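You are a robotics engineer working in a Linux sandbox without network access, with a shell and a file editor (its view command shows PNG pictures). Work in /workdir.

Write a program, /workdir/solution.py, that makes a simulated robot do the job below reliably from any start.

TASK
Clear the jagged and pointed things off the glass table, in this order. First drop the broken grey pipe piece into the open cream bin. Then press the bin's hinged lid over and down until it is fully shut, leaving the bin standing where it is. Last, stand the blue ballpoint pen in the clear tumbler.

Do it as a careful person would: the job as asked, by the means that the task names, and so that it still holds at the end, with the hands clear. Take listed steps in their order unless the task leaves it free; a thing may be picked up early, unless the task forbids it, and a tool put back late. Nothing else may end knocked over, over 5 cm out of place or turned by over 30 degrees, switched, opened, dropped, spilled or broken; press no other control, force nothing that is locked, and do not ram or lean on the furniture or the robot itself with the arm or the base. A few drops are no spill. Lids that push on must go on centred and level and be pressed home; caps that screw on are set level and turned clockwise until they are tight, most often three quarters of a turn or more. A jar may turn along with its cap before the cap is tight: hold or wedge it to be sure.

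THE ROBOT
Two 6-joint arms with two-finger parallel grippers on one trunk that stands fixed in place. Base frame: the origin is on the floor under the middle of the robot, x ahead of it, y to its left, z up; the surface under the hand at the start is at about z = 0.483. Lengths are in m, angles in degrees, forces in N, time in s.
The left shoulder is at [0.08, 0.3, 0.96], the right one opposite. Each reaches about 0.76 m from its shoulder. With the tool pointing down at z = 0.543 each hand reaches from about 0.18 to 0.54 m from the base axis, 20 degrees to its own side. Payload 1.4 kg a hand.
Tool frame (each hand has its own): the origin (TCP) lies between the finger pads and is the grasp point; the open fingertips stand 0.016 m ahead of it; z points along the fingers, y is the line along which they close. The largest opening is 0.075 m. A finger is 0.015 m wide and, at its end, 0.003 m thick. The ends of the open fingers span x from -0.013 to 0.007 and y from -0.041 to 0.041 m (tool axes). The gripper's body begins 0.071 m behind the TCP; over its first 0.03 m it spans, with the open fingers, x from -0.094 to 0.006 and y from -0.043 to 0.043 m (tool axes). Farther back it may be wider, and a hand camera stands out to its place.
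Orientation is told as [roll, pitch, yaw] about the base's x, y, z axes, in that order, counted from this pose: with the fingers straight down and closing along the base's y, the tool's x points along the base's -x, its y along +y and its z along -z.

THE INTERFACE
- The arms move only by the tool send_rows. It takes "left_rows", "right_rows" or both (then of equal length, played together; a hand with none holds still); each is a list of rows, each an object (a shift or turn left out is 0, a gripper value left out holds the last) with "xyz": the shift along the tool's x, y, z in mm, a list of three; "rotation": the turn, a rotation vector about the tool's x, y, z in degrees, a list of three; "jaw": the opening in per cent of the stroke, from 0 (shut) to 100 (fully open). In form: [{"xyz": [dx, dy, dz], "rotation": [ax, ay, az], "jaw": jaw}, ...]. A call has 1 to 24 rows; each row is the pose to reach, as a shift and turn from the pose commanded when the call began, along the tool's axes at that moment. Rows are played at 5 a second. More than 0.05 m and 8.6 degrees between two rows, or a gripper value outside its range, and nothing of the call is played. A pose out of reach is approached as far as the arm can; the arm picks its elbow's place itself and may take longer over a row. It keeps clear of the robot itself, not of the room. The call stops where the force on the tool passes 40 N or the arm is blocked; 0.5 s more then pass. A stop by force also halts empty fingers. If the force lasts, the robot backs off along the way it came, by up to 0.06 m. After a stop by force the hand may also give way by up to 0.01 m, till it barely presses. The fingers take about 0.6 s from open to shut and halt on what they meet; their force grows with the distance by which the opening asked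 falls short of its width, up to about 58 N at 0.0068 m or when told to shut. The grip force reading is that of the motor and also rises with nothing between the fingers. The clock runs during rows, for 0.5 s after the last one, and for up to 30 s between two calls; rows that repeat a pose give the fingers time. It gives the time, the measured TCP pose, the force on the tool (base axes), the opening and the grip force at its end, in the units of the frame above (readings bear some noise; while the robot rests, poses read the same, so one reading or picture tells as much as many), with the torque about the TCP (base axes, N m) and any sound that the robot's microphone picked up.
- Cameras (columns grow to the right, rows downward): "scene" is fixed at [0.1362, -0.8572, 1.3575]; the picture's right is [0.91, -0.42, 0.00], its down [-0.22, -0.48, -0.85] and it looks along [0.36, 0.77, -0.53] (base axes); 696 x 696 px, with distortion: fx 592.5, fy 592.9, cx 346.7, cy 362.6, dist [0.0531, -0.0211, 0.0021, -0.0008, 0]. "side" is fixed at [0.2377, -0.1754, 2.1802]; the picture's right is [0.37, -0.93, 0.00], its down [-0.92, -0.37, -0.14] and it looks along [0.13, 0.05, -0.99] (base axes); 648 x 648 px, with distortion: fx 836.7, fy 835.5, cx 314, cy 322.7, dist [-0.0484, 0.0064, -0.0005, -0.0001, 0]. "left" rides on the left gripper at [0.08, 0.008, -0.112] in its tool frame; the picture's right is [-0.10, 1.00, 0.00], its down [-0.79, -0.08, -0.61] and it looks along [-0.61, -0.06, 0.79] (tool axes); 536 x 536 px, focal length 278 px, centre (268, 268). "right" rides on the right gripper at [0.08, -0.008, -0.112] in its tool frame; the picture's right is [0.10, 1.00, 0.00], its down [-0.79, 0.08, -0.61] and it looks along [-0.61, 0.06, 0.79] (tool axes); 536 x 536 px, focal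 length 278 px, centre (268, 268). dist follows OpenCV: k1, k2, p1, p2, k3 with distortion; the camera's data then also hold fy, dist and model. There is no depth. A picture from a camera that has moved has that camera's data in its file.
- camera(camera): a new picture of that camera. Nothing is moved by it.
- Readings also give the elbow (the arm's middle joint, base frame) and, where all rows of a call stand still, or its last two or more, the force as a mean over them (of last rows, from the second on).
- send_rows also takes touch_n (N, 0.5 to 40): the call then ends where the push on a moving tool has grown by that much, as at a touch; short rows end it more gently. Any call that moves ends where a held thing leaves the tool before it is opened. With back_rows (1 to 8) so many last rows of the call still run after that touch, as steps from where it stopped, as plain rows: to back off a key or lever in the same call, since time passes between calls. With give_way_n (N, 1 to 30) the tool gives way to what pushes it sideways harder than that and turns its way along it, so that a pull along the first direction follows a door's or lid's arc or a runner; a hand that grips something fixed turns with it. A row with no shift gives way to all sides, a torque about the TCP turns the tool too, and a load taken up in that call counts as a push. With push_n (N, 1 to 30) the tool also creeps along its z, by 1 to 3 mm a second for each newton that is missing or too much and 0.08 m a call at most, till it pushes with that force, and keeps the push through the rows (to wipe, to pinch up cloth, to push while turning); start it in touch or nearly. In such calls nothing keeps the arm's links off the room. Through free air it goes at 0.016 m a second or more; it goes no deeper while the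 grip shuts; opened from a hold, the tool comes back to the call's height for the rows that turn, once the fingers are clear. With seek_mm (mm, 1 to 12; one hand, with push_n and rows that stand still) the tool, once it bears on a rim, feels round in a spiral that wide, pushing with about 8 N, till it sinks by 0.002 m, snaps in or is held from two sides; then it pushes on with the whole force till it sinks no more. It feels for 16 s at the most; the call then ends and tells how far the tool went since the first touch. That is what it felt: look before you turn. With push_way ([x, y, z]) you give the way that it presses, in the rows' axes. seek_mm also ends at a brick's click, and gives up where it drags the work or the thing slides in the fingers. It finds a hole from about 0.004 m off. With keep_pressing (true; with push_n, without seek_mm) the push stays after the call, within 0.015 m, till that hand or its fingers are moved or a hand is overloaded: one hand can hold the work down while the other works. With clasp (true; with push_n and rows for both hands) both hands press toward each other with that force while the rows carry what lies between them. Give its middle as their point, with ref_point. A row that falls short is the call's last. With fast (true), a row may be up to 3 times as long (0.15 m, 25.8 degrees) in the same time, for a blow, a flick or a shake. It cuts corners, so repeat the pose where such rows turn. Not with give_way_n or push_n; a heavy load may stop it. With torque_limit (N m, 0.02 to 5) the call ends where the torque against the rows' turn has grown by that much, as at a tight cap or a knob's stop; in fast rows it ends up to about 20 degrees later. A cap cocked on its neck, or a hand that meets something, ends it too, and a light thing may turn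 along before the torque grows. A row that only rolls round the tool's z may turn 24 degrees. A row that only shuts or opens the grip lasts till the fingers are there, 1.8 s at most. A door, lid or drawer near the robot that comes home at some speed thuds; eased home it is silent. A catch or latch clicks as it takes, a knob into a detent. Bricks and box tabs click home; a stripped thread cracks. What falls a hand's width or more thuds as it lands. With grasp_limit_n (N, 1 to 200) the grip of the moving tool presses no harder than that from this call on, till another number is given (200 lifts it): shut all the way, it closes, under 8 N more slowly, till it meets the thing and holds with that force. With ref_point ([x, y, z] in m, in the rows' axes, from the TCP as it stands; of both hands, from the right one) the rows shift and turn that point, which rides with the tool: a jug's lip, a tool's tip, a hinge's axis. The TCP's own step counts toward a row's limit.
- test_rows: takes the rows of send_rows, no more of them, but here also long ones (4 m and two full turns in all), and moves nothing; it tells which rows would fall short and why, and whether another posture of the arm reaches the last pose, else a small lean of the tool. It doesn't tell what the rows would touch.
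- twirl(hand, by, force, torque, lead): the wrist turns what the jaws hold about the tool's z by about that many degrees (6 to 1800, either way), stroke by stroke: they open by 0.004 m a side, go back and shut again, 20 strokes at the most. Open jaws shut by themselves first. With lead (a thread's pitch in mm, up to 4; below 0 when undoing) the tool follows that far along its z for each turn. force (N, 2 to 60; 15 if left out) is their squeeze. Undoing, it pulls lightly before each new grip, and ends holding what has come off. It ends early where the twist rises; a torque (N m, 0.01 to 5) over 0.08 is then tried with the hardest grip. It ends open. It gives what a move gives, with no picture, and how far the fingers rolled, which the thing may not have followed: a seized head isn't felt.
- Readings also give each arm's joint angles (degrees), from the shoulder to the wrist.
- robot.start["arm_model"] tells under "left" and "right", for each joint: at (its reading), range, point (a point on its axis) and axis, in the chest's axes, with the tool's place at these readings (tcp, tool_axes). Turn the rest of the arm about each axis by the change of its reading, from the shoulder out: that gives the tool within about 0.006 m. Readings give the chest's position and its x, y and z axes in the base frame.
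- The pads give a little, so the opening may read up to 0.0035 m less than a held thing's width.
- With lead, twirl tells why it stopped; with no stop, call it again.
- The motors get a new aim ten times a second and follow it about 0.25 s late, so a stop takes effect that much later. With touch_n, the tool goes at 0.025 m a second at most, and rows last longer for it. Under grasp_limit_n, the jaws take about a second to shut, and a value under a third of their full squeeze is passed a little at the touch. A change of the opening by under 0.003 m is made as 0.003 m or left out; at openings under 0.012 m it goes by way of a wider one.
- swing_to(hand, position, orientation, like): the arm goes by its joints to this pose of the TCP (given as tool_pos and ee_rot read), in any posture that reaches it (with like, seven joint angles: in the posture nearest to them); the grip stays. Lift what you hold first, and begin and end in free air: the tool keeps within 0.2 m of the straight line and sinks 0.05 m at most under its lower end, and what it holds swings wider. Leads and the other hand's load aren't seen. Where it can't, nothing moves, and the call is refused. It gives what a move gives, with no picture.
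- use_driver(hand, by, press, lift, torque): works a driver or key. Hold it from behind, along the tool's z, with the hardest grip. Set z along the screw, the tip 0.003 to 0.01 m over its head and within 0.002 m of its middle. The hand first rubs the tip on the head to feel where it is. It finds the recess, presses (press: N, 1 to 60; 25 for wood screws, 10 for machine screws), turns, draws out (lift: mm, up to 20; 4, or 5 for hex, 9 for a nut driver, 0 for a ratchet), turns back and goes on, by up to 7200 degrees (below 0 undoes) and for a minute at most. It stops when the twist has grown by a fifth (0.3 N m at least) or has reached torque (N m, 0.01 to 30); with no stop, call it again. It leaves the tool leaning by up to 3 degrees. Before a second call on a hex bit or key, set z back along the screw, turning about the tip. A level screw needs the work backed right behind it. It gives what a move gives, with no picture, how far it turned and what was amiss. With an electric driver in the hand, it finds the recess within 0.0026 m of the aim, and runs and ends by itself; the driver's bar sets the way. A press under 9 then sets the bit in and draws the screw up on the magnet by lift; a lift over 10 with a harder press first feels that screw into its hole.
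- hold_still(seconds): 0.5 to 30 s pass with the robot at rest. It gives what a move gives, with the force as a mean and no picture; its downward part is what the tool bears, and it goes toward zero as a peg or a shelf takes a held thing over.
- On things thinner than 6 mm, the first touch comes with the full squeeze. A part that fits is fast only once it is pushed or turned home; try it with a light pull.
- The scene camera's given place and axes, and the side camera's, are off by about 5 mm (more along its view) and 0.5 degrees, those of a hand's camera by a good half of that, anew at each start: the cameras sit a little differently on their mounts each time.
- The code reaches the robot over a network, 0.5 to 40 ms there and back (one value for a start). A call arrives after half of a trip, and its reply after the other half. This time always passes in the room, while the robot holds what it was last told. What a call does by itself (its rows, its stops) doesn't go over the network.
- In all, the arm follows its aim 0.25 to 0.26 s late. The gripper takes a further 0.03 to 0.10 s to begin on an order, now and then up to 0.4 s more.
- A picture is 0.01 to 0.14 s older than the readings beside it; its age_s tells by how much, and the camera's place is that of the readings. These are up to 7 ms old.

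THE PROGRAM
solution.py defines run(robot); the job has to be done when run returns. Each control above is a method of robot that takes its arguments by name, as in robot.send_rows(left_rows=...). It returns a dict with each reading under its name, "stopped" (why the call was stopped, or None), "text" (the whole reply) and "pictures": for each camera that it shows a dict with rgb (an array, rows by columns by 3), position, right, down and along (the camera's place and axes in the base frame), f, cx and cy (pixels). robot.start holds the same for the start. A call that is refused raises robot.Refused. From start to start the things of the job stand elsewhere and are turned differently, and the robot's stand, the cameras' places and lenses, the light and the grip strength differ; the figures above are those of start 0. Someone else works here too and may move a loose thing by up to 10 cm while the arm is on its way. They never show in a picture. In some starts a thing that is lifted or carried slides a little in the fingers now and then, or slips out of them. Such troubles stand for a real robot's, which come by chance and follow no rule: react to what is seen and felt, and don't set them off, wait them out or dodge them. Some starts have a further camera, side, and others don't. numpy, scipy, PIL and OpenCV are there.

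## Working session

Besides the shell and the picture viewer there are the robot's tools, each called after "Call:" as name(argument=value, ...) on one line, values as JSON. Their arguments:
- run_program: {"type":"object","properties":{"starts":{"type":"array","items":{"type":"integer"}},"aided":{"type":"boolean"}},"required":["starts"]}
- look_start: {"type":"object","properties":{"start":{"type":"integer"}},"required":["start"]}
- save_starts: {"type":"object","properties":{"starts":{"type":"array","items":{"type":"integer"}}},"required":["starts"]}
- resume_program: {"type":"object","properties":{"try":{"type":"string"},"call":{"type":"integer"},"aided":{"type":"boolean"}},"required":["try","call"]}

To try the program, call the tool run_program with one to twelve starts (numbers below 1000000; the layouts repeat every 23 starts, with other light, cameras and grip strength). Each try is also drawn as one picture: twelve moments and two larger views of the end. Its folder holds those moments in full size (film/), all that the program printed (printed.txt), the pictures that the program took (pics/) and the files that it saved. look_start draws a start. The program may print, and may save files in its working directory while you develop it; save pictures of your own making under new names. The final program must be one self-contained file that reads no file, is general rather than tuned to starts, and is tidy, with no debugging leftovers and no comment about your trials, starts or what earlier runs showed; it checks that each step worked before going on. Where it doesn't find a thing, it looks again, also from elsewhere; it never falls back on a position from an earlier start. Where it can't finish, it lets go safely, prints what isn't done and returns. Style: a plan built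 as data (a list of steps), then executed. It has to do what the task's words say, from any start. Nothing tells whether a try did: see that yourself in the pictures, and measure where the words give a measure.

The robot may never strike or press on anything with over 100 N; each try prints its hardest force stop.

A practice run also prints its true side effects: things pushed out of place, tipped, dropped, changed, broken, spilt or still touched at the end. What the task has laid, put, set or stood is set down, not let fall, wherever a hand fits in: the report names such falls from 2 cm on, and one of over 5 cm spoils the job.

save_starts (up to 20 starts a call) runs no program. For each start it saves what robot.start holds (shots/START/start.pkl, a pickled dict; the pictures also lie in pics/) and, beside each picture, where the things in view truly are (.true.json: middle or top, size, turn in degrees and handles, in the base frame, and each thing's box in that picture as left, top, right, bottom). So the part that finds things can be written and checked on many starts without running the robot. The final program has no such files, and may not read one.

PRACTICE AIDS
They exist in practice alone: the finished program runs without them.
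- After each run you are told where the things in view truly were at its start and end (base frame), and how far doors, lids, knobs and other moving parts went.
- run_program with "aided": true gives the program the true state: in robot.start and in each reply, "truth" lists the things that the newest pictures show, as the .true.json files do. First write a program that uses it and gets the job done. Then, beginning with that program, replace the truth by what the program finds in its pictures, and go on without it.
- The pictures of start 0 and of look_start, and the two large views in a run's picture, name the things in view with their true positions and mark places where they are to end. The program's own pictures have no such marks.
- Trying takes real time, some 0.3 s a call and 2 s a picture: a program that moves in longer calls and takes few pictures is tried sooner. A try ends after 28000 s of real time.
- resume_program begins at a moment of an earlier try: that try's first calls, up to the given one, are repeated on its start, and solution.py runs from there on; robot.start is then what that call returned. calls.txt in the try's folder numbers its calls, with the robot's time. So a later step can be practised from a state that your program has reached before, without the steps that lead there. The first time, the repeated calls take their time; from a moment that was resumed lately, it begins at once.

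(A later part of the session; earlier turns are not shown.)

```bash
cd /workdir && cat src/40_vision.py src/50_shapes.py
```

```text
# ---------------------------------------------------------------- pictures

EDGE_WAYS = 12
CHANCE = 0.3


def ramp(x, zero, one):
    return np.clip((x - zero) / (one - zero), 0, 1).astype(np.float32)


def blur(image, sigma):
    return cv2.GaussianBlur(image, (0, 0), sigma)


class View:
    """An undistorted picture with maps of its edges and colours.

    The doubt tells how far the camera may be from its given place (m) and axes (degrees).
    """

    def __init__(self, picture, doubt):
        self.eye = eye_of(picture)
        self.doubt = doubt
        self.focal = np.array([picture['f'], picture.get('fy', picture['f'])])
        self.centre = np.array([picture['cx'], picture['cy']]) - 0.5
        rgb = np.asarray(picture['rgb'], np.float32)
        if picture.get('dist') is not None:
            lens = np.array([[self.focal[0], 0, self.centre[0]], [0, self.focal[1], self.centre[1]], [0, 0, 1]])
            grid = cv2.initUndistortRectifyMap(lens, np.array(picture['dist'], float), None, lens, rgb.shape[1::-1], cv2.CV_32FC1)
            rgb = cv2.remap(rgb, *grid, cv2.INTER_CUBIC, borderMode=cv2.BORDER_REPLICATE).clip(0, 255)
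        self.rgb = rgb
        self.size = np.array(rgb.shape[1::-1])
        self.clear = np.zeros(rgb.shape[:2], np.uint8)
        self.clear[3:-3, 3:-3] = 1
        red, green, blue = np.moveaxis(np.log(blur(rgb, 0.7) + 15), -1, 0)
        light = (red + green + blue) / 3
        tones = np.stack([light, 1.2 * (red - blue), 1.2 * (green - (red + blue) / 2)], -1)
        self.slope = [cv2.Sobel(tones, cv2.CV_32F, dx, 1 - dx, scale=1 / 8) for dx in (1, 0)]
        gx, gy = self.slope
        self.steep = np.sqrt(dot(gx, gx) + dot(gy, gy))
        self.faint = max(1.6 * float(np.percentile(self.steep, 30)), 0.008)
        bright = light - np.percentile(light, 50)
        self.maps = {
            'tinted': np.maximum(ramp(np.abs(red - blue - 0.1), 0.35, 0.6), ramp(red - green, 0.2, 0.35)),
            'rough': ramp(blur(self.steep, 1.0), 1.0 * self.faint, 4 * self.faint),
            'blue': ramp(blue - np.maximum(red, green), 0.1, 0.4),
            'lilac': ramp((red + blue) / 2 - green, 0.0, 0.06) * ramp(red - blue, 0.3, 0.1),
            'pale': ramp(bright, -0.1, 0.4) * ramp(np.abs(red - blue - 0.15), 0.6, 0.4) * ramp(red - green, 0.3, 0.2),
            'dark': ramp(bright, -0.1, -0.6) * ramp(np.abs(red - blue), 0.45, 0.25),
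        }
        self.stacks = {}

    def settle(self, eye):
        """Takes this as the camera's true place and axes."""
        self.eye, self.doubt = eye, (0.001, 0.2)

    def pixels(self, local):
        return local[..., :2] / np.maximum(local[..., 2:], 1e-3) * self.focal + self.centre

    def project(self, points, eye=None):
        eye = eye or self.eye
        return self.pixels((points - eye.p) @ eye.R)

    def hide(self, points, eye=None):
        """Leaves out the part of the picture that a solid with these corners covers."""
        eye = eye or self.eye
        points = points[(points - eye.p) @ eye.R[:, 2] > 0.01]
        if len(points) > 2:
            corners = np.clip(self.project(points, eye), -9000, 9000).astype(np.int32)
            cv2.fillConvexPoly(self.clear, cv2.convexHull(corners), 0)
            self.stacks.clear()

    def hide_balls(self, centres, radii):
        for local, radius in zip((centres - self.eye.p) @ self.eye.R, radii):
            if local[2] > max(radius, 0.3 * np.linalg.norm(local)):
                cv2.circle(self.clear, self.pixels(local).astype(int).tolist(), int(radius * self.focal[0] / local[2]), 0, -1)
        self.stacks.clear()

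    def sample(self, image, pixels):
        grid = pixels.reshape(len(pixels), -1, 2).astype(np.float32)
        values = cv2.remap(image, grid[..., 0], grid[..., 1], cv2.INTER_LINEAR)
        return values.reshape(pixels.shape[:-1] + image.shape[2:])

    def edges_across(self, pixels, normals, reach):
        """Offsets along the normals, and for each pixel and offset how surely an edge runs across there."""
        offsets = np.arange(-reach - 0.5, reach + 0.75, 0.5)
        places = pixels[:, None] + offsets[:, None] * normals[:, None]
        gx, gy = (self.sample(g, places) for g in self.slope)
        nx, ny = normals[:, 0, None, None], normals[:, 1, None, None]
        across, along = np.linalg.norm(gx * nx + gy * ny, axis=-1), np.linalg.norm(gy * nx - gx * ny, axis=-1)
        peak = (across[:, 1:-1] >= across[:, 2:]) & (across[:, 1:-1] > across[:, :-2])
        sure = ramp(across, 0.7 * self.faint, 2.5 * self.faint) * ramp(along / (across + 1e-6), 0.7, 0.3)
        return offsets[1:-1], (sure * self.sample(self.clear, places))[:, 1:-1] * peak

    def stack(self, slop):
        """Edge maps for each direction, widened by the slop in pixels, and the colour maps behind them."""
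        slop = max(1, round(slop))
        if slop not in self.stacks:
            gx, gy = self.slope
            way = 0.5 * np.arctan2(2 * dot(gx, gy), dot(gx, gx) - dot(gy, gy))
            sure = ramp(self.steep, 0.7 * self.faint, 2.5 * self.faint) * self.clear
            sure *= ramp(self.steep / (cv2.dilate(self.steep, np.ones((3, 3))) + 1e-6), 0.6, 0.9)
            disc = cv2.getStructuringElement(cv2.MORPH_ELLIPSE, (2 * slop + 1,) * 2)
            layers = []
            for k in range(EDGE_WAYS):
                near = blur(sure * ramp(np.cos(2 * (way - np.pi * k / EDGE_WAYS)), 0.75, 0.93), 0.8)
                near = blur(cv2.dilate(np.minimum(1.6 * near, 1), disc), 0.5 * slop)
                layers.append(near - 0.5 * cv2.blur(near, (10 * slop + 1,) * 2) - 0.5 * CHANCE)
            self.stacks[slop] = np.stack(layers + [blur(m, 0.4 * slop) for m in self.maps.values()]) * self.clear
        return self.stacks[slop]


@dataclass
class Sighting:
    """A thing as found in a picture, with the place of the camera that fits it."""
    score: float
    pose: Pose
    eye: Pose


def edge_pixels(shape, view, pose, eye):
    points, tangents = shape.outline(pose.inverse().place(eye.p))
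    pixels = view.project(pose.place(points), eye)
    along = view.project(pose.place(points + 1e-4 * tangents), eye) - pixels
    along /= np.linalg.norm(along, axis=1, keepdims=True) + 1e-9
    return points, pixels, along[:, ::-1] * [-1, 1]


def rate(shape, view, pose, eye):
    """How well the picture bears the shape out at this pose: about 0 by chance, 1 at best."""
    _, pixels, normals = edge_pixels(shape, view, pose, eye)
    blurred = max(1.0, shape.blur * view.focal[0] / np.linalg.norm(pose.p - eye.p))
    offsets, sure = view.edges_across(pixels, normals, math.ceil(2 * blurred))
    found = (sure * ramp(np.abs(offsets), 2 * blurred, blurred)).max(1)
    score = shape.edge_weight * np.mean((found - CHANCE) * view.sample(view.clear, pixels))
    for name, weight, points in shape.patches(pose.inverse().place(eye.p)):
        pixels = view.project(pose.place(points), eye)
        score += weight * np.mean(view.sample(view.maps[name], pixels) * view.sample(view.clear, pixels))
    return float(score)


ON_TABLE = np.array([0.05, 0.05, 0, 0, 0, 30])


def fit(shape, view, pose, eye=None, slop=0.005, give=ON_TABLE, axes=np.eye(3)):
    """Draws the shape's outline onto the picture's edges.

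    The give tells how far the thing may shift along the axes and turn about them; the camera gives by its doubt.
    """
    eye = eye or view.eye
    spread = np.r_[give, [view.doubt[0]] * 3, [view.doubt[1]] * 3]
    x = np.r_[np.zeros(6), eye.p - view.eye.p, turn_of(eye.R @ view.eye.R.T)] / np.maximum(spread, 1e-9)

    def moved(x):
        d = x * spread
        return (Pose(pose.p + axes @ d[:3], turn(axes @ d[3:6]) @ pose.R),
                Pose(view.eye.p + d[6:9], turn(d[9:]) @ view.eye.R))

    widest = max(1.5, slop * view.focal[0] / np.linalg.norm(pose.p - eye.p))
    for sigma in np.geomspace(widest, 1.0, 10):
        thing, camera = moved(x)
        points, pixels, normals = edge_pixels(shape, view, thing, camera)
        offsets, sure = view.edges_across(pixels, normals, math.ceil(2.5 * sigma))
        sure = sure * np.exp(-0.5 * (offsets / sigma) ** 2)
        miss = sure @ offsets / (sure.sum(1) + 1e-9)
        weight = sure.sum(1) / (sure.sum(1) + 0.3) * 40 / len(points) / (0.5 + 0.3 * sigma ** 2)
        placed = thing.place(points)
        local = (placed - camera.p) @ camera.R
        pull = normals * view.focal / np.maximum(local[:, 2:], 0.01)
        pull = np.c_[pull, -dot(pull, local[:, :2]) / np.maximum(local[:, 2], 0.01)] @ camera.R.T
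        slopes = np.c_[pull @ axes, np.radians(np.cross(placed - thing.p, pull)) @ axes,
                       -pull, -np.radians(np.cross(placed - camera.p, pull))] * spread
        x = x + np.linalg.solve(slopes.T @ (slopes * weight[:, None]) + np.eye(12), slopes.T @ (weight * miss) - x)
    thing, camera = moved(x)
    return Sighting(rate(shape, view, thing, camera) - 0.004 * x[6:] @ x[6:], thing, camera)


def rough_scores(shape, view, eye, stack, pose, shifts):
    """The shape's scores in the view's stack of maps, at this pose shifted by each of the shifts."""
    points, _, normals = edge_pixels(shape, view, pose, eye)
    ways = np.round(np.arctan2(normals[:, 1], normals[:, 0]) * EDGE_WAYS / np.pi).astype(int) % EDGE_WAYS
    parts = [(ways[::2], shape.edge_weight, points[::2])]
    parts += [(np.full(len(p), EDGE_WAYS + list(view.maps).index(name)), weight, p)
              for name, weight, p in shape.patches(pose.inverse().place(eye.p))]
    layers, weights, points = (np.concatenate(c) for c in zip(*[(n, np.full(len(p), w / len(p)), p) for n, w, p in parts]))
    local = ((pose.place(points) - eye.p) @ eye.R)[None] + (shifts @ eye.R)[:, None]
    at = np.clip(view.pixels(local) + 0.5, 0, view.size - 1).astype(np.int32)
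    return stack[layers, at[..., 1], at[..., 0]] @ weights


def search(shape, view, low, high, rests, eye=None, keep=10, give=ON_TABLE):
    """The best sightings of the shape in any of the rest poses, shifted level by between low and high."""
    eye = eye or view.eye
    step = shape.step
    distance = np.linalg.norm(np.r_[np.add(low, high) / 2, 0] + rests[0].p - eye.p)
    stack = view.stack(0.7 * step * view.focal[0] / distance)
    tile = step * max(4, round(0.12 * distance / step))
    rough = []
    for corner in itertools.product(*(np.arange(a, b + step / 2, tile) for a, b in zip(low, high))):
        spots = np.array([(x, y, 0) for x in np.arange(corner[0], min(corner[0] + tile, high[0] + step) - 1e-6, step)
                          for y in np.arange(corner[1], min(corner[1] + tile, high[1] + step) - 1e-6, step)])
        centre = spots.mean(0)
        seen = view.project(spots + rests[0].p, eye)
        if not ((seen > -20) & (seen < view.size + 20)).all(1).any():
            continue
        for rest in rests:
            scores = rough_scores(shape, view, eye, stack, rest.shifted(centre), spots - centre)
            rough += [(scores[k], rest.shifted(spots[k])) for k in np.argsort(-scores)[:4]]
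    picked = []
    for _, pose in sorted(rough, key=lambda r: -r[0]):
        if not any(pose.near(other, 2.5 * step, 20) for other in picked):
            picked.append(pose)
            if len(picked) == keep:
                break
    return sorted((fit(shape, view, pose, eye, step, give) for pose in picked), key=lambda s: -s.score)


def best_shifts(shape, views, poses, step, count):
    """The poses, each shifted by up to count steps to where the views bear it out best; the best come first."""
    shifts = step * np.column_stack(combinations(*[np.arange(-count, count + 1)] * 3))
    stacks = [view.stack(0.7 * step * view.focal[0] / np.linalg.norm(poses[0].p - view.eye.p)) for view in views]
    scores = [sum(rough_scores(shape, view, view.eye, stack, pose, shifts) for view, stack in zip(views, stacks)) for pose in poses]
    return [poses[k].shifted(shifts[scores[k].argmax()]) for k in np.argsort([-s.max() for s in scores])]


def triangulate(shape, views, rests, reach):
    """Finds a rod within reach of one of the rests, in views from known places. Gives its two ends and each view's score.

    Each view is matched on its own and counts only across its line of sight, so that small errors of their places do no harm.
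    """
    def matched(view, pose):
        for step, angle in ((0.003, 4), (0.002, 2.5), (0.001, 1.5)):
            turns = turn(np.column_stack(combinations([0], [-angle, 0, angle], [-angle, 0, angle])))
            pose = best_shifts(shape, [view], [Pose(pose.p, pose.R @ R) for R in turns], step, 2)[0]
        return Sighting(rate(shape, view, pose, view.eye), pose, view.eye)

    leads = best_shifts(shape, views, rests, reach / 8, 8)[:3]
    lead, seen = max(((lead, [matched(view, lead) for view in views]) for lead in leads), key=lambda o: sum(s.score for s in o[1]))
    ends = []
    for end in np.outer([-1, 1], [shape.half_length, 0, 0]):
        points = [s.pose.place(end) for s in seen] + [lead.place(end)]
        rays = [unit(point - s.eye.p) for point, s in zip(points, seen)]
        weights = [(np.eye(3) - np.outer(ray, ray)) * ramp(s.score, 0.2, 0.6) for ray, s in zip(rays, seen)] + [0.04 * np.eye(3)]
        ends.append(np.linalg.solve(sum(weights), sum(w @ point for w, point in zip(weights, points))))
    DBG_SEEN(views, seen)
    return np.array(ends), [s.score for s in seen]


def agreed(shape, sightings):
    """The pose that the views, each with its list of sightings, bear out best together, or None."""
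    best, place = shape.enough, None
    for lead in itertools.chain(*sightings):
        backers = [next((s for s in seen if s.score > shape.chance and s.pose.near(lead.pose, 0.045, 15)), None)
                   for seen in sightings]
        backers = [s for s in backers if s]
        merit = sum(s.score - shape.chance for s in backers)
        if merit > best:
            rays = np.array([s.eye.p - s.pose.p for s in backers])
            weights = (rays[:, 2] / dot(rays, rays)) ** 2
            best, place = merit, Pose(np.average([s.pose.p for s in backers], 0, weights), lead.pose.R)
    return place


# ---------------------------------------------------------------- the things' shapes
# A shape gives, in its own frame and for an eye there, its outline (points and tangents)
# and its patches (a colour map, the weight that it has, and points).
# It also tells the poses that it may rest in, the step of a search for it, the score that chance
# gives, by how much sightings have to beat that, and the score that will do from close by.


def lying(height, yaw_step, roll=0.0):
    return [Pose((TABLE + height) * UP, turn(yaw * UP) @ turn([0, roll, 0])) for yaw in range(0, 360, yaw_step)]


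def ring(radius, z, angles):
    out = heading(angles)
    return radius * out + z * UP, np.cross(UP, out)


def stroke(a, b, n):
    return np.linspace(a, b, 2 * n + 1)[1::2], np.tile(unit(np.subtract(b, a)), (n, 1))


def joined(parts):
    return tuple(np.vstack(column) for column in zip(*parts))


def facing(eye, radius):
    """The bearing of the eye from an upright cylinder's axis, and half the angle of wall that it sees."""
    return bearing(eye), math.degrees(math.acos(min(1.0, radius / math.hypot(eye[0], eye[1]))))


def flanks(eye, low, high, n):
    """The two outlines of an upright cone between two (radius, height) pairs."""
    radius = low[0] + (high[0] - low[0]) * (eye[2] - low[1]) / (high[1] - low[1])
    toward, half = facing(eye, abs(radius))
    if half < 20:
        return []
    return [stroke(*(r * heading(toward + side * half) + z * UP for r, z in (low, high)), n) for side in (-1, 1)]


class Pipe:
    """An arch of pipe wall round the y axis; one broken end runs out into a spike."""
    radius, wall, thinnest = 0.0338, 0.003, 0.0015
    blunt = np.array([(-38, -12), (3, -22), (52, -32), (105, -40), (135, -39.5), (178, -30), (218, -16)]) / [1, 1000]
    jagged = np.array([(-38, 43), (5, 117), (36.5, 35), (56, 28), (91, 21), (108, 23), (124, 19.5), (143, 22.5),
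                       (173, 23.5), (218, 39)]) / [1, 1000]
    balls = np.array([(0, -0.008, 0.003, 0.044), (0, 0.015, 0, 0.044), (0.031, 0.06, 0, 0.022), (0.033, 0.097, 0.002, 0.02)])
    name, rests = 'pipe piece', lying(0.021, 9) + lying(radius, 9, roll=154)
    edge_weight, blur, step, chance, enough, close_by = 1.4, 0.0008, 0.005, 0.25, 0.2, 0.22

    def __init__(self):
        loop = np.vstack([self.blunt[:1], self.jagged, self.blunt[::-1]])
        length = np.r_[0, np.cumsum(np.linalg.norm(np.diff(loop, axis=0) * [math.radians(self.radius), 1], axis=1))]
        marks = np.arange(0.002, length[-1], 0.004)
        angle, y = (np.interp([marks, marks + 1e-5], length, column) for column in loop.T)
        self.border, self.border_normal = self.surface(angle[0], y[0])
        self.border_tangent = unit(self.surface(angle[1], y[1])[0] - self.border)
        self.cut_normal = np.cross(self.border_tangent, self.border_normal)
        angle, y = (g.ravel() for g in np.meshgrid(np.arange(-25, 215, 15.0), np.arange(-0.035, 0.11, 0.01)))
        self.skin, self.skin_normal = (a[self.covers(angle, y, 0.005)] for a in self.surface(angle, y))

    def surface(self, angle, y):
        normal = heading(angle)[:, [0, 2, 1]]
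        return self.radius * normal + np.outer(y, [0, 1, 0]), normal

    def covers(self, angle, y, inset=0.0):
        angle = (angle + 90) % 360 - 90
        return ((y > np.interp(angle, *self.blunt.T, left=1, right=1) + inset)
                & (y < np.interp(angle, *self.jagged.T) - inset * np.where(y > 0.04, 4, 1)))

    def shown(self, points, normals, eye):
        ray = eye - points
        far = -2 * self.radius * dot(normals, ray) / (ray[:, 0] ** 2 + ray[:, 2] ** 2)
        exits = points + far[:, None] * ray
        through = far * np.linalg.norm(ray, axis=1) > 0.002
        return ~(through & self.covers(np.degrees(np.arctan2(exits[:, 2], exits[:, 0])), exits[:, 1], -0.001))

    def outline(self, eye):
        ray = eye - self.border
        inner = dot(self.cut_normal, ray) * dot(self.border_normal, ray) > 0
        points = self.border - self.wall * self.border_normal * inner[:, None]
        shown = self.shown(self.border, self.border_normal, eye)
        toward, half = facing(eye[[0, 2]], self.radius)
        y = np.tile(np.arange(-0.04, 0.11, 0.004), 2)
        angle = toward + np.repeat([-half, half], len(y) // 2)
        sides = self.surface(angle, y)[0][self.covers(angle, y)]
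        return joined([(points[shown], self.border_tangent[shown]), (sides, np.tile([0, 1.0, 0], (len(sides), 1)))])

    def patches(self, eye):
        square_on = dot(self.skin_normal, unit(eye - self.skin))
        broad = np.argsort(-square_on + 10 * np.maximum(self.skin[:, 1] - 0.03, 0))[:24]
        return [('tinted', -1.0, self.skin[::2]), ('rough', -0.5, self.skin[broad])]

    def solid(self, pose):
        return balls(pose.place(self.balls[:, :3]), self.balls[:, 3])


class Pen:
    """A capped pen along the x axis, its point at the plus end."""
    half_length, cap_radius, barrel_radius, thinnest = 0.07, 0.0047, 0.004, 0.003
    balls = np.array([(x, 0, 0, 0.01) for x in np.linspace(-0.062, 0.062, 7)])
    name, rests = 'pen', lying(cap_radius, 6)
    edge_weight, blur, step, chance, enough, close_by = 0.4, 0.0008, 0.004, 0.55, 0.15, 0.6

    @staticmethod
    def sideways(eye):
        return unit(np.cross([1.0, 0, 0], eye))

    @staticmethod
    def spots(first, last, n):
        return stroke([first, 0, 0], [last, 0, 0], n)[0]

    def outline(self, eye):
        side = self.sideways(eye)

        def at(x, r):
            return np.array([x, 0, 0]) + r * side

        parts = [stroke(at(x, -0.004), at(x, 0.004), 4) for x in (-0.07, -0.061, -0.029, -0.012)]
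        for s in (-1, 1):
            parts += [stroke(at(-0.066, s * self.cap_radius), at(-0.013, s * self.cap_radius), 12),
                      stroke(at(-0.011, s * self.barrel_radius), at(0.055, s * self.barrel_radius), 14),
                      stroke(at(0.056, s * self.barrel_radius), at(0.07, s * 0.001), 5)]
        return joined(parts)

    def patches(self, eye):
        around = [self.spots(-0.07, 0.07, 8) + s * 0.014 * self.sideways(eye) for s in (-1, 1)]
        around = np.vstack(around + [self.spots(-0.085, -0.077, 2), self.spots(-0.005, 0.02, 3)])
        return [('blue', 0.2, self.spots(-0.069, -0.062, 2)), ('blue', 0.3, self.spots(-0.027, -0.014, 4)),
                ('pale', 0.12, self.spots(-0.057, -0.033, 5)), ('lilac', 0.1, self.spots(-0.008, 0.055, 8)),
                ('blue', -0.6, around)]

    def solid(self, pose):
        return cylinder(pose.p, pose.R[:, 0], self.cap_radius, self.half_length)


class HeldPen(Pen):
    """The pen between fingers, which hide the middle of its cap, as its clip may."""

    def patches(self, eye):
        around = np.vstack([self.spots(-0.07, 0.07, 8) + s * 0.014 * self.sideways(eye) for s in (-1, 1)])
        return [('blue', 0.25, self.spots(-0.0695, -0.062, 3)), ('blue', 0.25, self.spots(-0.028, -0.0125, 5)),
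                ('blue', -0.25, self.spots(-0.079, -0.071, 3)), ('blue', -0.25, self.spots(-0.011, -0.002, 3)),
                ('lilac', 0.1, self.spots(-0.008, 0.06, 8)), ('blue', -0.4, around)]


class Tumbler:
    """A clear glass that stands on its origin."""
    radius, foot_radius, height, floor = 0.039, 0.033, 0.092, 0.012
    name, rests = 'tumbler', lying(0, 360)
    edge_weight, blur, step, chance, enough, close_by = 1.4, 0.0012, 0.005, 0.18, 0.15, 0.23

    def outline(self, eye):
        toward, half = facing(eye, self.foot_radius)
        parts = [ring(self.radius - 0.001, self.height - 0.001, np.arange(0, 360, 4.5)),
                 ring(self.foot_radius - 0.003, self.floor, np.arange(0, 360, 15.0))]
        if half > 20:
            parts.append(ring(self.foot_radius, 0.001, toward + np.linspace(-half, half, 16)))
        return joined(parts + flanks(eye, (self.foot_radius, 0.0), (self.radius, self.height), 12))

    def patches(self, eye):
        return []

    def solid(self, pose):
        return cylinder(pose.p + self.height / 2 * UP, UP, self.radius, self.height / 2)


class StoodPen(Pen):
    """The pen as it leans across the tumbler, on either end; the glass dulls it."""
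    chance = 0.35

    def __init__(self):
        self.rests = []
        for toward, lean, end in itertools.product(range(0, 360, 15), (27, 35), (-1, 1)):
            shaft = unit(heading(toward) * math.tan(math.radians(lean)) + UP)
            foot = (TABLE + Tumbler.floor) * UP - 0.025 * heading(toward)
            self.rests.append(Pose(foot + self.half_length * shaft, axes_from(heading(toward + 90), end * shaft)[:, [2, 0, 1]]))


class Drum:
    """The bin's body: a cream wall with a dark rim and foot."""
    radius, height = 0.125, 0.345
    name, rests = 'bin', lying(0, 360)
    edge_weight, blur, step, chance, enough = 0.7, 0.0015, 0.008, 0.2, 0.17

    def outline(self, eye):
        toward, half = facing(eye, self.radius)
        near = toward + np.linspace(-half, half, 24)
        parts = [ring(self.radius - 0.003, self.height, np.arange(0, 360, 5.0))]
        if half > 20:
            parts += [ring(self.radius - 0.003, z, near) for z in (0.025, self.height - 0.013)]
        return joined(parts + flanks(eye, (self.radius - 0.003, 0.03), (self.radius - 0.003, self.height - 0.02), 20))

    def patches(self, eye):
        toward, half = facing(eye, self.radius)
        wall = np.vstack([ring(self.radius, z, toward + np.linspace(-0.8, 0.8, 7) * half)[0] for z in (0.07, 0.15, 0.23, 0.3)])
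        mouth = np.vstack([ring(r, self.height, np.arange(0, 360, 30.0))[0] for r in (0.05, 0.1)])
        return [('pale', 0.25, wall), ('dark', 0.25, mouth), ('rough', -0.3, wall)]


class Lid:
    """The bin's lid, with its origin on the hinge, x toward its free edge and z out of its top."""
    radius, skirt, crown = 0.125, 0.012, 0.028
    middle = np.array([0.126, 0, 0])
    edge_weight, blur = 0.8, 0.002

    def outline(self, eye):
        angles = np.arange(0, 360, 4.0)
        points, tangents = ring(self.radius, 0.0, angles)
        skirt_seen = dot(heading(angles), eye - self.middle - points) > 0
        return points + self.middle + np.outer(skirt_seen == (eye[2] < 0), self.skirt * UP), tangents

    def patches(self, eye):
        face = self.middle + np.vstack([ring(r, 0.006, np.arange(0, 360, 20.0))[0] for r in (0.05, 0.1)])
        return [('pale', 0.45, face), ('rough', -0.3, face)]


PIPE, TUMBLER, DRUM, LID = Pipe(), Tumbler(), Drum(), Lid()
PEN, HELD_PEN, STOOD_PEN = Pen(), HeldPen(), StoodPen()
```

```bash
cd /workdir && cat src/60_bin.py src/70_plans.py
```

```text
# ---------------------------------------------------------------- the bin

LID_OPEN = 94.0


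@dataclass
class Bin:
    """The bin's foot, the bearing of its pedal side and the angle of its lid."""
    foot: np.ndarray
    front: float
    lid: float = LID_OPEN

    @property
    def rim(self):
        return self.foot + DRUM.height * UP

    def lid_pose(self, angle):
        ahead = heading(self.front)
        hinge = np.cross(UP, ahead)
        return Pose(self.rim - DRUM.radius * ahead + 0.004 * UP, turn(-angle * hinge) @ axes_from(hinge, UP))

    def body(self):
        ahead = heading(self.front)
        return [cylinder((self.foot + self.rim) / 2, UP, DRUM.radius + 0.002, DRUM.height / 2 + 0.003),
                box(self.foot + 0.15 * ahead + 0.025 * UP, [0.032, 0.045, 0.025], axes_from(np.cross(UP, ahead), UP))]

    def cover(self, angle):
        lid = self.lid_pose(angle)
        return [cylinder(lid.place(LID.middle + 0.014 * UP), lid.R[:, 2], LID.radius + 0.003, 0.016),
                box(lid.place([0.26, 0, 0.003]), [0.018, 0.045, 0.008], lid.R)]

    def hulls(self):
        around = np.arange(0, 360, 15.0)
        return [self.foot + np.vstack([ring(DRUM.radius, z, around)[0] for z in np.linspace(0, DRUM.height, 8)]),
                self.lid_pose(self.lid).place(LID.middle + ring(LID.radius, 0.01, around)[0])]


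def lid_scores(bins, views):
    """For bins that stand at one place: how well the views bear out the lid of each."""
    eyes = [fit(DRUM, view, Pose(bins[0].foot, np.eye(3)), slop=0.015, give=np.zeros(6)).eye for view in views]
    give = np.array([0.003, 0.003, 0.002, 0.5, 0.5, 0.5])
    return [sum(fit(LID, view, b.lid_pose(b.lid), eye, 0.006, give).score for view, eye in zip(views, eyes)) for b in bins]


# ---------------------------------------------------------------- choosing tool poses
# Each chooser tries a family of tracks and gives the best one as (merit, ...). A merit below zero can't be run.

NEARBY = 0.10
ROOMY = 0.012
PEN_OPENING = 0.03
SURROUNDINGS = [box([-0.05, -0.8, 0.3], [0.25, 0.45, 0.35]), box([0.6, -1.0, 0.3], [0.6, 0.5, 0.3]),
                box([0.5, 0.77, 0.3], [0.6, 0.5, 0.32]), box([1.18, 0, 0.3], [0.5, 0.8, 0.45])]


@dataclass
class Grasp:
    """The tool's pose in the thing's frame, and the opening that it comes with."""
    tool: Pose
    opening: float


def tracks(p, axes, *shifts):
    """Tracks that keep their axes and visit each place shifted by each of the shifts."""
    return np.stack([p + s for s in shifts], 1), np.repeat(axes[:, None], len(shifts), 1)


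def easiest(ease, liking):
    """The index of the best track and its merit. Liking, which is at most zero, only ranks those that can be run."""
    merit = np.where(ease > TIGHTEST, np.maximum(ease + 2 * np.minimum(ease, ROOMY) + liking + 0.02, 1e-4), ease - TIGHTEST - 1e-4)
    return np.argmax(merit), merit.max()


def load_balls(shape, held):
    return np.c_[held.place(shape.balls[:, :3]), shape.balls[:, 3]]


def pick_axes(closing, lean):
    """Tool axes that point down as nearly as the closing line lets them, then lean about that line."""
    z = unit(closing * closing[:, 2:] - UP)
    return axes_from(closing, z) @ turn(np.outer(lean, [0, 1, 0]))


def pick_ease(room, p, axes, opening):
    z = axes[:, :, 2]
    space = replace(room, hand=hand_balls(opening), free_of_table=range(FINGER_BALLS))
    return space.ease(*tracks(p, axes, -NEARBY * z, -0.5 * NEARBY * z, 0, 0.06 * UP))


def pipe_grasp(room, pipe):
    """A pinch on the pipe's wall, or else a grip across its width."""
    options = []
    skin = np.vstack([PIPE.border, PIPE.skin])
    for opening, reach in ((0.04, PIPE.radius - PIPE.wall / 2), (STROKE, 0.0)):
        angle, y, flip, lean = combinations(np.arange(-20.0, 201, 10), [0, 0.01, 0.054, 0.062, 0.07], [-1, 1],
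                                            [-35, -25, -15, 0, 15, 25, 35])
        outward = PIPE.surface(angle, y)[1]
        closing = outward @ pipe.R.T * flip[:, None]
        able = PIPE.covers(angle, y, 0.004) & (np.abs(closing[:, 2]) < 0.4)
        able &= (reach > 0) | PIPE.covers(angle + 180, y, 0.004)
        if not able.any():
            continue
        axes = pick_axes(closing[able], lean[able])
        p = pipe.place(reach * outward + np.outer(y, [0, 1, 0]))[able]
        lowest = p[:, 2] + FINGERTIP * axes[:, 2, 2] - 0.01 * np.abs(axes[:, 2, 0]) - opening / 2 * np.abs(axes[:, 2, 1])
        p -= axes[:, :, 2] * np.maximum(TABLE + 0.005 - lowest, 0)[:, None]
        local = (pipe.place(skin) - p[:, None]) @ axes
        play = np.min([finger_distance(local + back * UP, opening).min(1) for back in (0, 0.015, 0.03, 0.05)], 0)
        liking = 1.5 * np.minimum(play - 0.012, 0) - 0.0001 * np.abs(lean[able]) - 0.01 * np.abs(axes[:, 2, 1]) - 0.05 * y[able]
        k, merit = easiest(np.where(play > 0.002, pick_ease(room, p, axes, opening), -1), liking)
        options.append((merit, Grasp(pipe.inverse() @ Pose(p[k], axes[k]), opening)))
    return max(options, key=lambda o: o[0], default=(-1, None))


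def drop_pose(room, bin_, held):
    """A tool pose that has the pipe, held so, over the middle of the bin's mouth."""
    toward, tilt, spin = combinations(np.arange(0, 360, 45.0), [0, 15, 30, 45], np.arange(0, 360, 20.0))
    axes = turn(np.cross(heading(toward), UP) * tilt[:, None]) @ turn(np.outer(spin, UP)) @ TOOL_DOWN
    lowest = (held.place(PIPE.balls[:, :3]) @ axes[:, 2].T - PIPE.balls[:, 3:]).min(0)
    p = bin_.rim - axes @ held.place([0.008, 0.03, 0])
    p[:, 2] = bin_.rim[2] + 0.025 - lowest
    space = replace(room, hand=np.vstack([hand_balls(STROKE), load_balls(PIPE, held)]))
    k, merit = easiest(space.ease(*tracks(p, axes, 0)), -0.0002 * tilt)
    return merit, Pose(p[k], axes[k])


def lid_stroke(room, bin_, first, last):
    """Poses in which the shut fingertips ride on the lid's top from one angle to the other."""
    out, aside, dip, skew, share, roll = combinations([0.15, 0.18, 0.21], [-0.05, 0, 0.05], [25, 35, 50, 70],
                                                      np.arange(0, 360, 15.0), [0, 0.5, 1], np.arange(-90, 91, 30))
    middle = (first + last) / 2
    lid = bin_.lid_pose(middle)
    pointing = (heading(skew) * np.cos(np.radians(dip))[:, None] - np.outer(np.sin(np.radians(dip)), UP)) @ lid.R.T

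    def poses(angle, k):
        tip = bin_.lid_pose(angle).place(np.c_[out[k], aside[k], np.full(len(k), LID.crown)])
        z = dot(turn(np.outer(share[k] * (middle - angle), lid.R[:, 1])), pointing[k, None])
        return tip - FINGERTIP * z, axes_from(np.cross(UP, tip - room.linkage.foot), z) @ turn(np.outer(roll[k], UP))

    able, ease = np.arange(len(out)), np.ones(len(out))
    for angle in np.linspace(first, last, 5):
        space = replace(room, solids=room.solids + bin_.body() + bin_.cover(angle), hand=hand_balls(0)[FINGER_BALLS + 4:])
        ease = np.minimum(ease, space.ease(*tracks(*poses(angle, able), 0)))
        able, ease = able[ease > TIGHTEST], ease[ease > TIGHTEST]
        if not len(able):
            return -1, None
    k, merit = easiest(ease, (0.0001 * (dip - 70) + 0.05 * (out - 0.21) - 0.05 * np.abs(aside))[able])
    angles = np.linspace(first, last, int(first - last) // 2 + 2)
    return merit, [Pose(*(a[0] for a in poses(angle, able[[k]]))) for angle in angles]


def lower_end(held):
    """The end of the held pen that is to go down: +1 for its point, -1 for its cap."""
    return -np.sign(held.inverse().p[0])


def insertion(room, tumbler, held, like=None):
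    """Tool poses that have the pen, held so, over the tumbler, halfway in and standing in it, and one that backs away.

    Axes near the ones given as like are preferred.
    """
    toward, lean, spin = combinations(np.arange(0, 360, 15.0), [0, 8, 16, 23, 29], np.arange(-60, 61, 20.0))
    shaft = -lower_end(held) * held.R[:, 0]
    axes = (axes_from(np.cross(UP, heading(toward)), heading(toward) * np.tan(np.radians(lean))[:, None] + UP)
            @ turn(np.outer(spin, UP)) @ axes_from(np.cross(shaft, UP), shaft).T)
    change = 0
    if like is not None:
        axes = np.vstack([axes, turn(np.column_stack(combinations(*[[-6.0, 0, 6]] * 3))) @ like])
        change = np.linalg.norm(turn_of(axes @ like.T), axis=1)
    upward = axes @ shaft
    lean = np.degrees(np.arccos(np.minimum(upward[:, 2], 1)))
    tip = tumbler.p + (TUMBLER.floor - 0.002) * UP - 0.45 * (TUMBLER.height - TUMBLER.floor) * (upward / upward[:, 2:] - UP)
    p = tip - axes @ (held.p - PEN.half_length * shaft)
    entry = tumbler.p + (TUMBLER.height + 0.04) * UP - tip
    track, track_axes = tracks(p, axes, entry, 0.35 * entry, 0, 0.06 * UP - 0.05 * axes[:, :, 2])
    space = replace(room, solids=room.solids + [TUMBLER.solid(tumbler)], hand=hand_balls(0.03)[4:])
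    ease = np.where(lean < 33, space.ease(track, track_axes), -1)
    k, merit = easiest(ease, -0.000015 * lean ** 2 - 0.003 * np.abs(axes[:, 2, 1]) - 0.0005 * change)
    return merit, [Pose(place, axes[k]) for place in track[k]]


def pen_grasp(room, pen, tumbler):
    """A grip near one end of the pen, the cap's for choice, from which the other end can be stood in the tumbler.

    Failing that, any grip: the pen can then be laid down at a handier spot.
    """
    options = [(-1, None)]
    cant = np.arange(-20.0, 21, 5)
    beside = replace(room, solids=room.solids + [TUMBLER.solid(tumbler)])
    for along, flip, lean in itertools.product([-0.046, 0.04], [-1, 1], range(-40, 41, 8)):
        closing = np.outer(flip * np.cos(np.radians(cant)), pen.R[:, 1]) + np.outer(np.sin(np.radians(cant)), UP)
        axes = pick_axes(closing, np.full(len(cant), lean))
        p = pen.place([along, 0, 0]) - axes @ [0, 0, FINGERTIP - 0.003]
        ease = pick_ease(beside, p, axes, PEN_OPENING)
        k, merit = easiest(np.minimum(ease, 0.02), 
                           -0.00005 * cant ** 2 - 0.004 * (along > 0) - 0.0001 * abs(lean) - 0.0005 * max(-8 - lean, 0))
        if merit > 0:
            tool = pen.inverse() @ Pose(p[k], axes[k])
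            standing = insertion(room, tumbler, tool.inverse())[0]
            options.append((merit + 0.8 * min(standing, 0.069) if standing > 0 else 0.1 * merit, Grasp(tool, PEN_OPENING)))
    return max(options, key=lambda o: o[0])


def first_look(room, grasp_pose, opening):
    """A pose some way short of the grasp, shifted aside where that gives more room."""
    shifts = np.vstack([np.zeros(3), 0.03 * heading(np.arange(0, 360, 45.0)) + 0.01 * UP])
    near = grasp_pose.backed(NEARBY)
    ease = replace(room, hand=hand_balls(opening)).ease(*tracks(near.p + shifts, np.tile(near.R, (len(shifts), 1, 1)), 0))
    return near.shifted(shifts[easiest(ease, -0.1 * np.linalg.norm(shifts, axis=1))[0]])


def free_spot(room, source, load):
    """A tool pose that lays the load down as it lay with the tool at the source, at a roomy spot of the table."""
    x, y, spin = combinations(np.arange(0.3, 0.43, 0.04), np.arange(-0.2, 0.13, 0.04), np.arange(0, 360, 30.0))
    axes = turn(np.outer(spin, UP)) @ source.R
    middle = axes @ load[:, :3].mean(0)
    p = np.c_[x - middle[:, 0], y - middle[:, 1], np.full(len(x), source.p[2] + 0.002)]
    laid = p[:, None] + load[:, :3] @ axes.transpose(0, 2, 1)
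    around = np.min([(solid(laid) - load[:, 3]).min(1) for solid in room.solids], 0)
    ease = np.minimum(pick_ease(room, p, axes, 0.04), around)
    k, merit = easiest(ease, 0.2 * np.minimum(around - 0.1, 0))
    return merit, Pose(p[k], axes[k])


def viewpoint(room, mount, targets, distance, wishes, glass=()):
    """A tool pose whose camera has the targets in free view beside the fingers, from about that far.

    Each wish is a line and the least and greatest angle that the line of sight should make with it.
    The glass solids are in the way of the arm, but not of the view.
    """
    toward, dip, far, roll = combinations(np.arange(0, 360, 15.0), np.arange(10, 90, 12.0), distance * np.array([1, 1.25, 1.5]),
                                          np.arange(0, 360, 30.0))
    ray = heading(toward) * np.cos(np.radians(dip))[:, None] - np.outer(np.sin(np.radians(dip)), UP)
    eye = np.mean(targets, 0) - ray * far[:, None]
    camera = axes_from(np.cross(UP, ray), ray) @ turn(np.outer(roll, UP)) @ turn([-24, 0, 0])
    axes = camera @ mount.R.T
    p = eye - axes @ mount.p
    ease = replace(room, solids=[*room.solids, *glass]).ease(*tracks(p, axes, 0)) - 0.008
    able = ease > TIGHTEST
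    lines = np.concatenate([np.linspace(eye[able], np.broadcast_to(t, eye[able].shape), 9)[:-2] for t in targets])
    blocked = np.zeros(len(eye))
    blocked[able] = np.clip(0.03 - np.min([solid(lines).min(0) for solid in room.solids], 0), 0, 0.04)
    x, y, z = np.moveaxis((targets - eye[:, None]) @ camera, -1, 0)
    fingers = np.interp(np.abs(x / z), [0.08, 0.14, 0.4, 0.9], [0.1, -0.27, -0.27, 0.15])
    outside = np.maximum.reduce([np.abs(x / z) - 0.85, -y / z - 0.85, y / z - fingers, 0 * z]).sum(1)
    askew = 0
    for line, least, greatest in wishes:
        angle = np.degrees(np.arccos(np.minimum(np.abs(ray @ line), 1)))
        askew = askew + (angle - np.clip(angle, least, greatest)) ** 2
    k, merit = easiest(ease, -0.3 * blocked - 0.02 * outside - 0.04 * (far - distance) - 0.000012 * askew)
    return merit, Pose(p[k], axes[k])
```

```bash
cd /workdir && sed -n 1,260p src/80_job.py
```

```text
# ---------------------------------------------------------------- the job

FIXED_DOUBT, HAND_DOUBT = (0.004, 0.4), (0.008, 3.5)
WORK_AREA = (0.16, -0.42), (0.62, 0.28)
BIN_AREA = (0.3, -0.55), (0.8, 0.3)
OVERVIEWS = [[(0.34, -0.25), (0.34, 0.1)], [(0.46, -0.08), (0.46, 0.2)], [(0.23, -0.3), (0.23, 0.1)],
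             [(0.2, 0.12), (0.55, 0.12)], [(0.2, -0.35), (0.4, -0.35)], [(0.56, -0.08), (0.56, 0.15)]]
IN_A_GLASS = np.array([0.02, 0.02, 0.004, 8, 8, 8])
ARM_ERROR = 0.045
LID_SHUT = 6


def best(options, complaint):
    """The option with the highest merit, without that merit."""
    merit, *choice = max(options, key=lambda option: option[0])
    DBG('best', merit, complaint)
    if merit < 0:
        raise Trouble(complaint)
    return choice


@dataclass
class Load:
    """What a hand holds: the thing's pose in the tool frame, how it lay, and how often work with it went wrong."""
    arm: Arm
    shape: object
    held: Pose
    lay: Pose
    setbacks: int = 0


class Job:
    """What is known of the table, and the skills that the plan calls on."""

    def __init__(self, robot):
        self.robot = robot
        self.arms = [Arm(robot, side) for side in ('left', 'right')]
        self.fixed = [name for name in robot.start['pictures'] if name not in ('left', 'right')]
        self.bin = None
        self.places, self.doubted = {}, {}
        self.load = None
        self.left_at = {}
        self.thud = self.lid_pressed = False

    def other(self, arm):
        return next(a for a in self.arms if a is not arm)

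    # ---- moving

    def room(self, arm, ignore=(), alone=False):
        """The arm's space. Alone, it takes the other arm to be at rest."""
        other = self.other(arm)
        solids = SURROUNDINGS + [balls(*other.balls(other.rest if alone else None))]
        if self.bin and DRUM not in ignore:
            solids += self.bin.body() + self.bin.cover(self.bin.lid)
        solids += [shape.solid(pose) for shape, pose in self.places.items() if shape not in ignore]
        return Space(arm.linkage, solids, arm.shape(), arm.shunned)

    def travel(self, arm, posture):
        if np.abs(posture - arm.posture).max() > 3:
            way = self.room(arm).path(arm.posture, posture)
            if way is None:
                raise Trouble(f'the {arm.side} arm has no free way')
            arm.follow(way)

    def go(self, arm, pose):
        self.travel(arm, arm.linkage.postures([pose])[0])

    def park(self, arm):
        self.travel(arm, arm.rest)

    def clear_hands(self):
        """Parks the empty hands; what is held stays over the table."""
        for arm in sorted(self.arms, key=lambda a: -a.moved_at):
            if not (self.load and self.load.arm is arm):
                self.park(arm)

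    # ---- looking

    def view(self, camera):
        """A new picture, with what the robot covers left out."""
        reply = self.robot.camera(camera=camera)
        DBG_TRUTH(reply)
        view = View(reply['pictures'][camera], FIXED_DOUBT if camera in self.fixed else HAND_DOUBT)
        for arm in self.arms:
            if arm.side == camera:
                for corners in hand_hulls(arm.opening):
                    view.hide(arm.pose.place(corners))
            elif camera in self.fixed:
                view.hide_balls(*arm.balls())
        return view

    def find_bin(self, views):
        foot = agreed(DRUM, [search(DRUM, view, *BIN_AREA, DRUM.rests) for view in views])
        if foot and self.bin and self.bin.lid < LID_OPEN:
            self.bin = replace(self.bin, foot=foot.p)
        elif foot:
            fronts = np.arange(0, 360, 4.0)
            scores = lid_scores([Bin(foot.p, front) for front in fronts], views)
            if max(scores) > 0.3:
                self.bin = Bin(foot.p, fronts[np.argmax(scores)])
            DBG('bin', foot.p, fronts[np.argmax(scores)], max(scores), DBG_ERR(DRUM, foot))

    def find(self, shape, views):
        place = agreed(shape, [search(shape, view, *WORK_AREA, shape.rests) for view in views])
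        DBG('find', shape.name, place and place.p, place and DBG_ERR(shape, place))
        if place:
            self.places[shape] = place
        return place

    def glance(self, shapes):
        """Finds the bin and the things with the fixed cameras. Gives the things that they miss."""
        views = [self.view(camera) for camera in self.fixed]
        self.find_bin(views)
        if not self.bin:
            return shapes
        for view, corners in itertools.product(views, self.bin.hulls()):
            view.hide(corners)
        return [shape for shape in shapes if not self.find(shape, views)]

    def seek(self, *wanted):
        """Looks for the things, if need be with the arms aside. Gives those that don't turn up.

        A hand's camera looks over the table for those that are missing, or that seem to lie where a close look missed them.
        """
        missing = self.glance(wanted)
        if not self.bin:
            for arm in self.arms:
                arm.follow([arm.posture, np.r_[arm.posture[0], arm.rest[1:]], arm.rest])
        elif missing:
            self.clear_hands()
        missing = missing and self.glance(missing)
        if not self.bin:
            raise Trouble('the bin is not in sight')
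        doubted, self.doubted = self.doubted, {}
        unsure = [s for s in wanted if s in missing or s in doubted and self.places[s].near(doubted[s], 0.02, 15)]
        for strip in OVERVIEWS:
            if unsure:
                view = self.view(self.look_from_above(strip).side)
                unsure = [shape for shape in unsure if not self.find(shape, [view])]
        return [shape for shape in missing if shape in unsure]

    def survey(self, shape):
        """Finds the bin, the tumbler and the thing."""
        missing = self.seek(TUMBLER, shape)
        if missing:
            raise Trouble(' and '.join(f'the {thing.name}' for thing in missing) + ' could not be found')

    def look_from_above(self, spots):
        """Brings the hand that suits best to where it has these spots of the table in view. Gives its arm."""
        targets = np.array([(x, y, TABLE) for x, y in spots])
        pose, arm = best([(*viewpoint(self.room(arm, alone=True), arm.mount, targets, 0.34, [(UP, 0, 10)]), arm)
                          for arm in self.arms], 'no hand can look there')
        self.park(self.other(arm))
        arm.grip(STROKE)
        self.go(arm, pose)
        return arm

    def look_closely(self, arm, shape, view):
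        """Finds the thing near its known place in the arm's view and learns the arm's bias from it. Gives the true eye."""
        last = self.places[shape]
        eye = arm.true_pose @ arm.mount
        rests = [rest for rest in shape.rests if rest.near(last, 9, 20)]
        seen = search(shape, view, last.p[:2] - ARM_ERROR, last.p[:2] + ARM_ERROR, rests, eye)
        DBG('close', shape.name, np.array([s.score for s in seen[:4]]))
        if not seen or seen[0].score < shape.close_by or not seen[0].pose.near(last, ARM_ERROR, 20):
            self.doubted[shape] = last
            raise Trouble(f'the {shape.name} is no longer where it was seen')
        DBG_DRAW(shape, view, seen[0])
        self.places[shape] = Pose(last.p, seen[0].pose.R)
        eye = seen[0].eye.shifted(last.p - seen[0].pose.p)
        arm.note_eye(eye)
        DBG('  moved', 1000 * (seen[0].pose.p - last.p), 'bias', 1000 * arm.bias.p, turn_of(arm.bias.R), DBG_ERR(shape, seen[0].pose))
        return eye

    # ---- taking and leaving things

    def approach(self, shape, choose):
        """Brings the hand that suits best, guided by its camera, to just short of its grasp."""
        grasp, arm = best([(*choose(arm), arm) for arm in self.arms], f'no hand can get at the {shape.name}')
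        DBG('grasp', arm.side, grasp.tool.p, grasp.opening, (self.places[shape] @ grasp.tool).R[:, 2], arm.linkage.postures([self.places[shape] @ grasp.tool]))
        self.park(self.other(arm))
        arm.grip(grasp.opening)
        self.go(arm, first_look(self.room(arm), self.places[shape] @ grasp.tool, grasp.opening))
        arm.way_out = arm.told
        for back in (0.07, 0.04, 0.015):
            self.look_closely(arm, shape, self.view(arm.side))
            arm.reach((self.places[shape] @ grasp.tool).backed(back))
        return arm, grasp

    def lift(self, arm, shape, grasp):
        """Shuts the fingers on the thing and lifts it."""
        arm.grip(0)
        self.load = Load(arm, shape, grasp.tool.inverse(), arm.pose @ grasp.tool.inverse())
        self.check_grip()
        arm.load = load_balls(shape, self.load.held)
        self.places.pop(shape)
        arm.withdraw(arm.pose.shifted(0.06 * UP))
        arm.way_out = None
        self.check_grip()
        DBG_SNAP(self, arm.side)

    def check_grip(self):
        if self.load.arm.opening < self.load.shape.thinnest:
            raise Trouble(f'the {self.load.shape.name} is not between the fingers')

    def let_go(self, opening):
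        load, self.load = self.load, None
        self.left_at[load.shape] = (load.arm.true_pose @ load.held).p
        load.arm.load = load.arm.load[:0]
        load.arm.grip(opening)

    def lay_down(self):
        """Lays what is held at a roomy spot of the table, or else back where it lay."""
        arm, held = self.load.arm, self.load.held
        self.park(self.other(arm))
        self.glance([TUMBLER])
        source = self.load.lay @ held.inverse()
        merit, pose = free_spot(self.room(arm), source, load_balls(self.load.shape, held))
        pose = pose if merit > 0 else source
        self.go(arm, pose.shifted(0.06 * UP))
        arm.way_out = arm.told
        arm.line(pose.shifted(0.01 * UP), 0.01)
        arm.press(-UP, 2)
        self.let_go(0.04)
        self.back_out()

    def back_out(self):
        for arm in self.arms:
            way_out, arm.way_out = arm.way_out, None
            if way_out:
                arm.withdraw(way_out)

    def recover(self):
        """Takes the hands out of the way after a setback. What is held is laid down at its second one, to be taken anew."""
        for arm in self.arms:
            if np.abs(arm.posture - arm.rest).max() > 10:
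                arm.shunned.append(arm.posture)
        if self.load and self.load.arm.opening < self.load.shape.thinnest:
            self.let_go(0.04)
        self.back_out()
        if self.load:
            self.load.setbacks += 1
            if self.load.setbacks > 1:
                self.lay_down()
        self.clear_hands()

    def wind_up(self):
        if self.load:
            self.lay_down()
        self.clear_hands()

    # ---- the pipe piece

    def take_pipe(self):
        def choose(arm):
            room = self.room(arm, [PIPE], alone=True)
            merit, grasp = pipe_grasp(room, self.places[PIPE])
            return (merit if merit < 0 else min(merit, 1.2 * drop_pose(room, self.bin, grasp.tool.inverse())[0])), grasp
```

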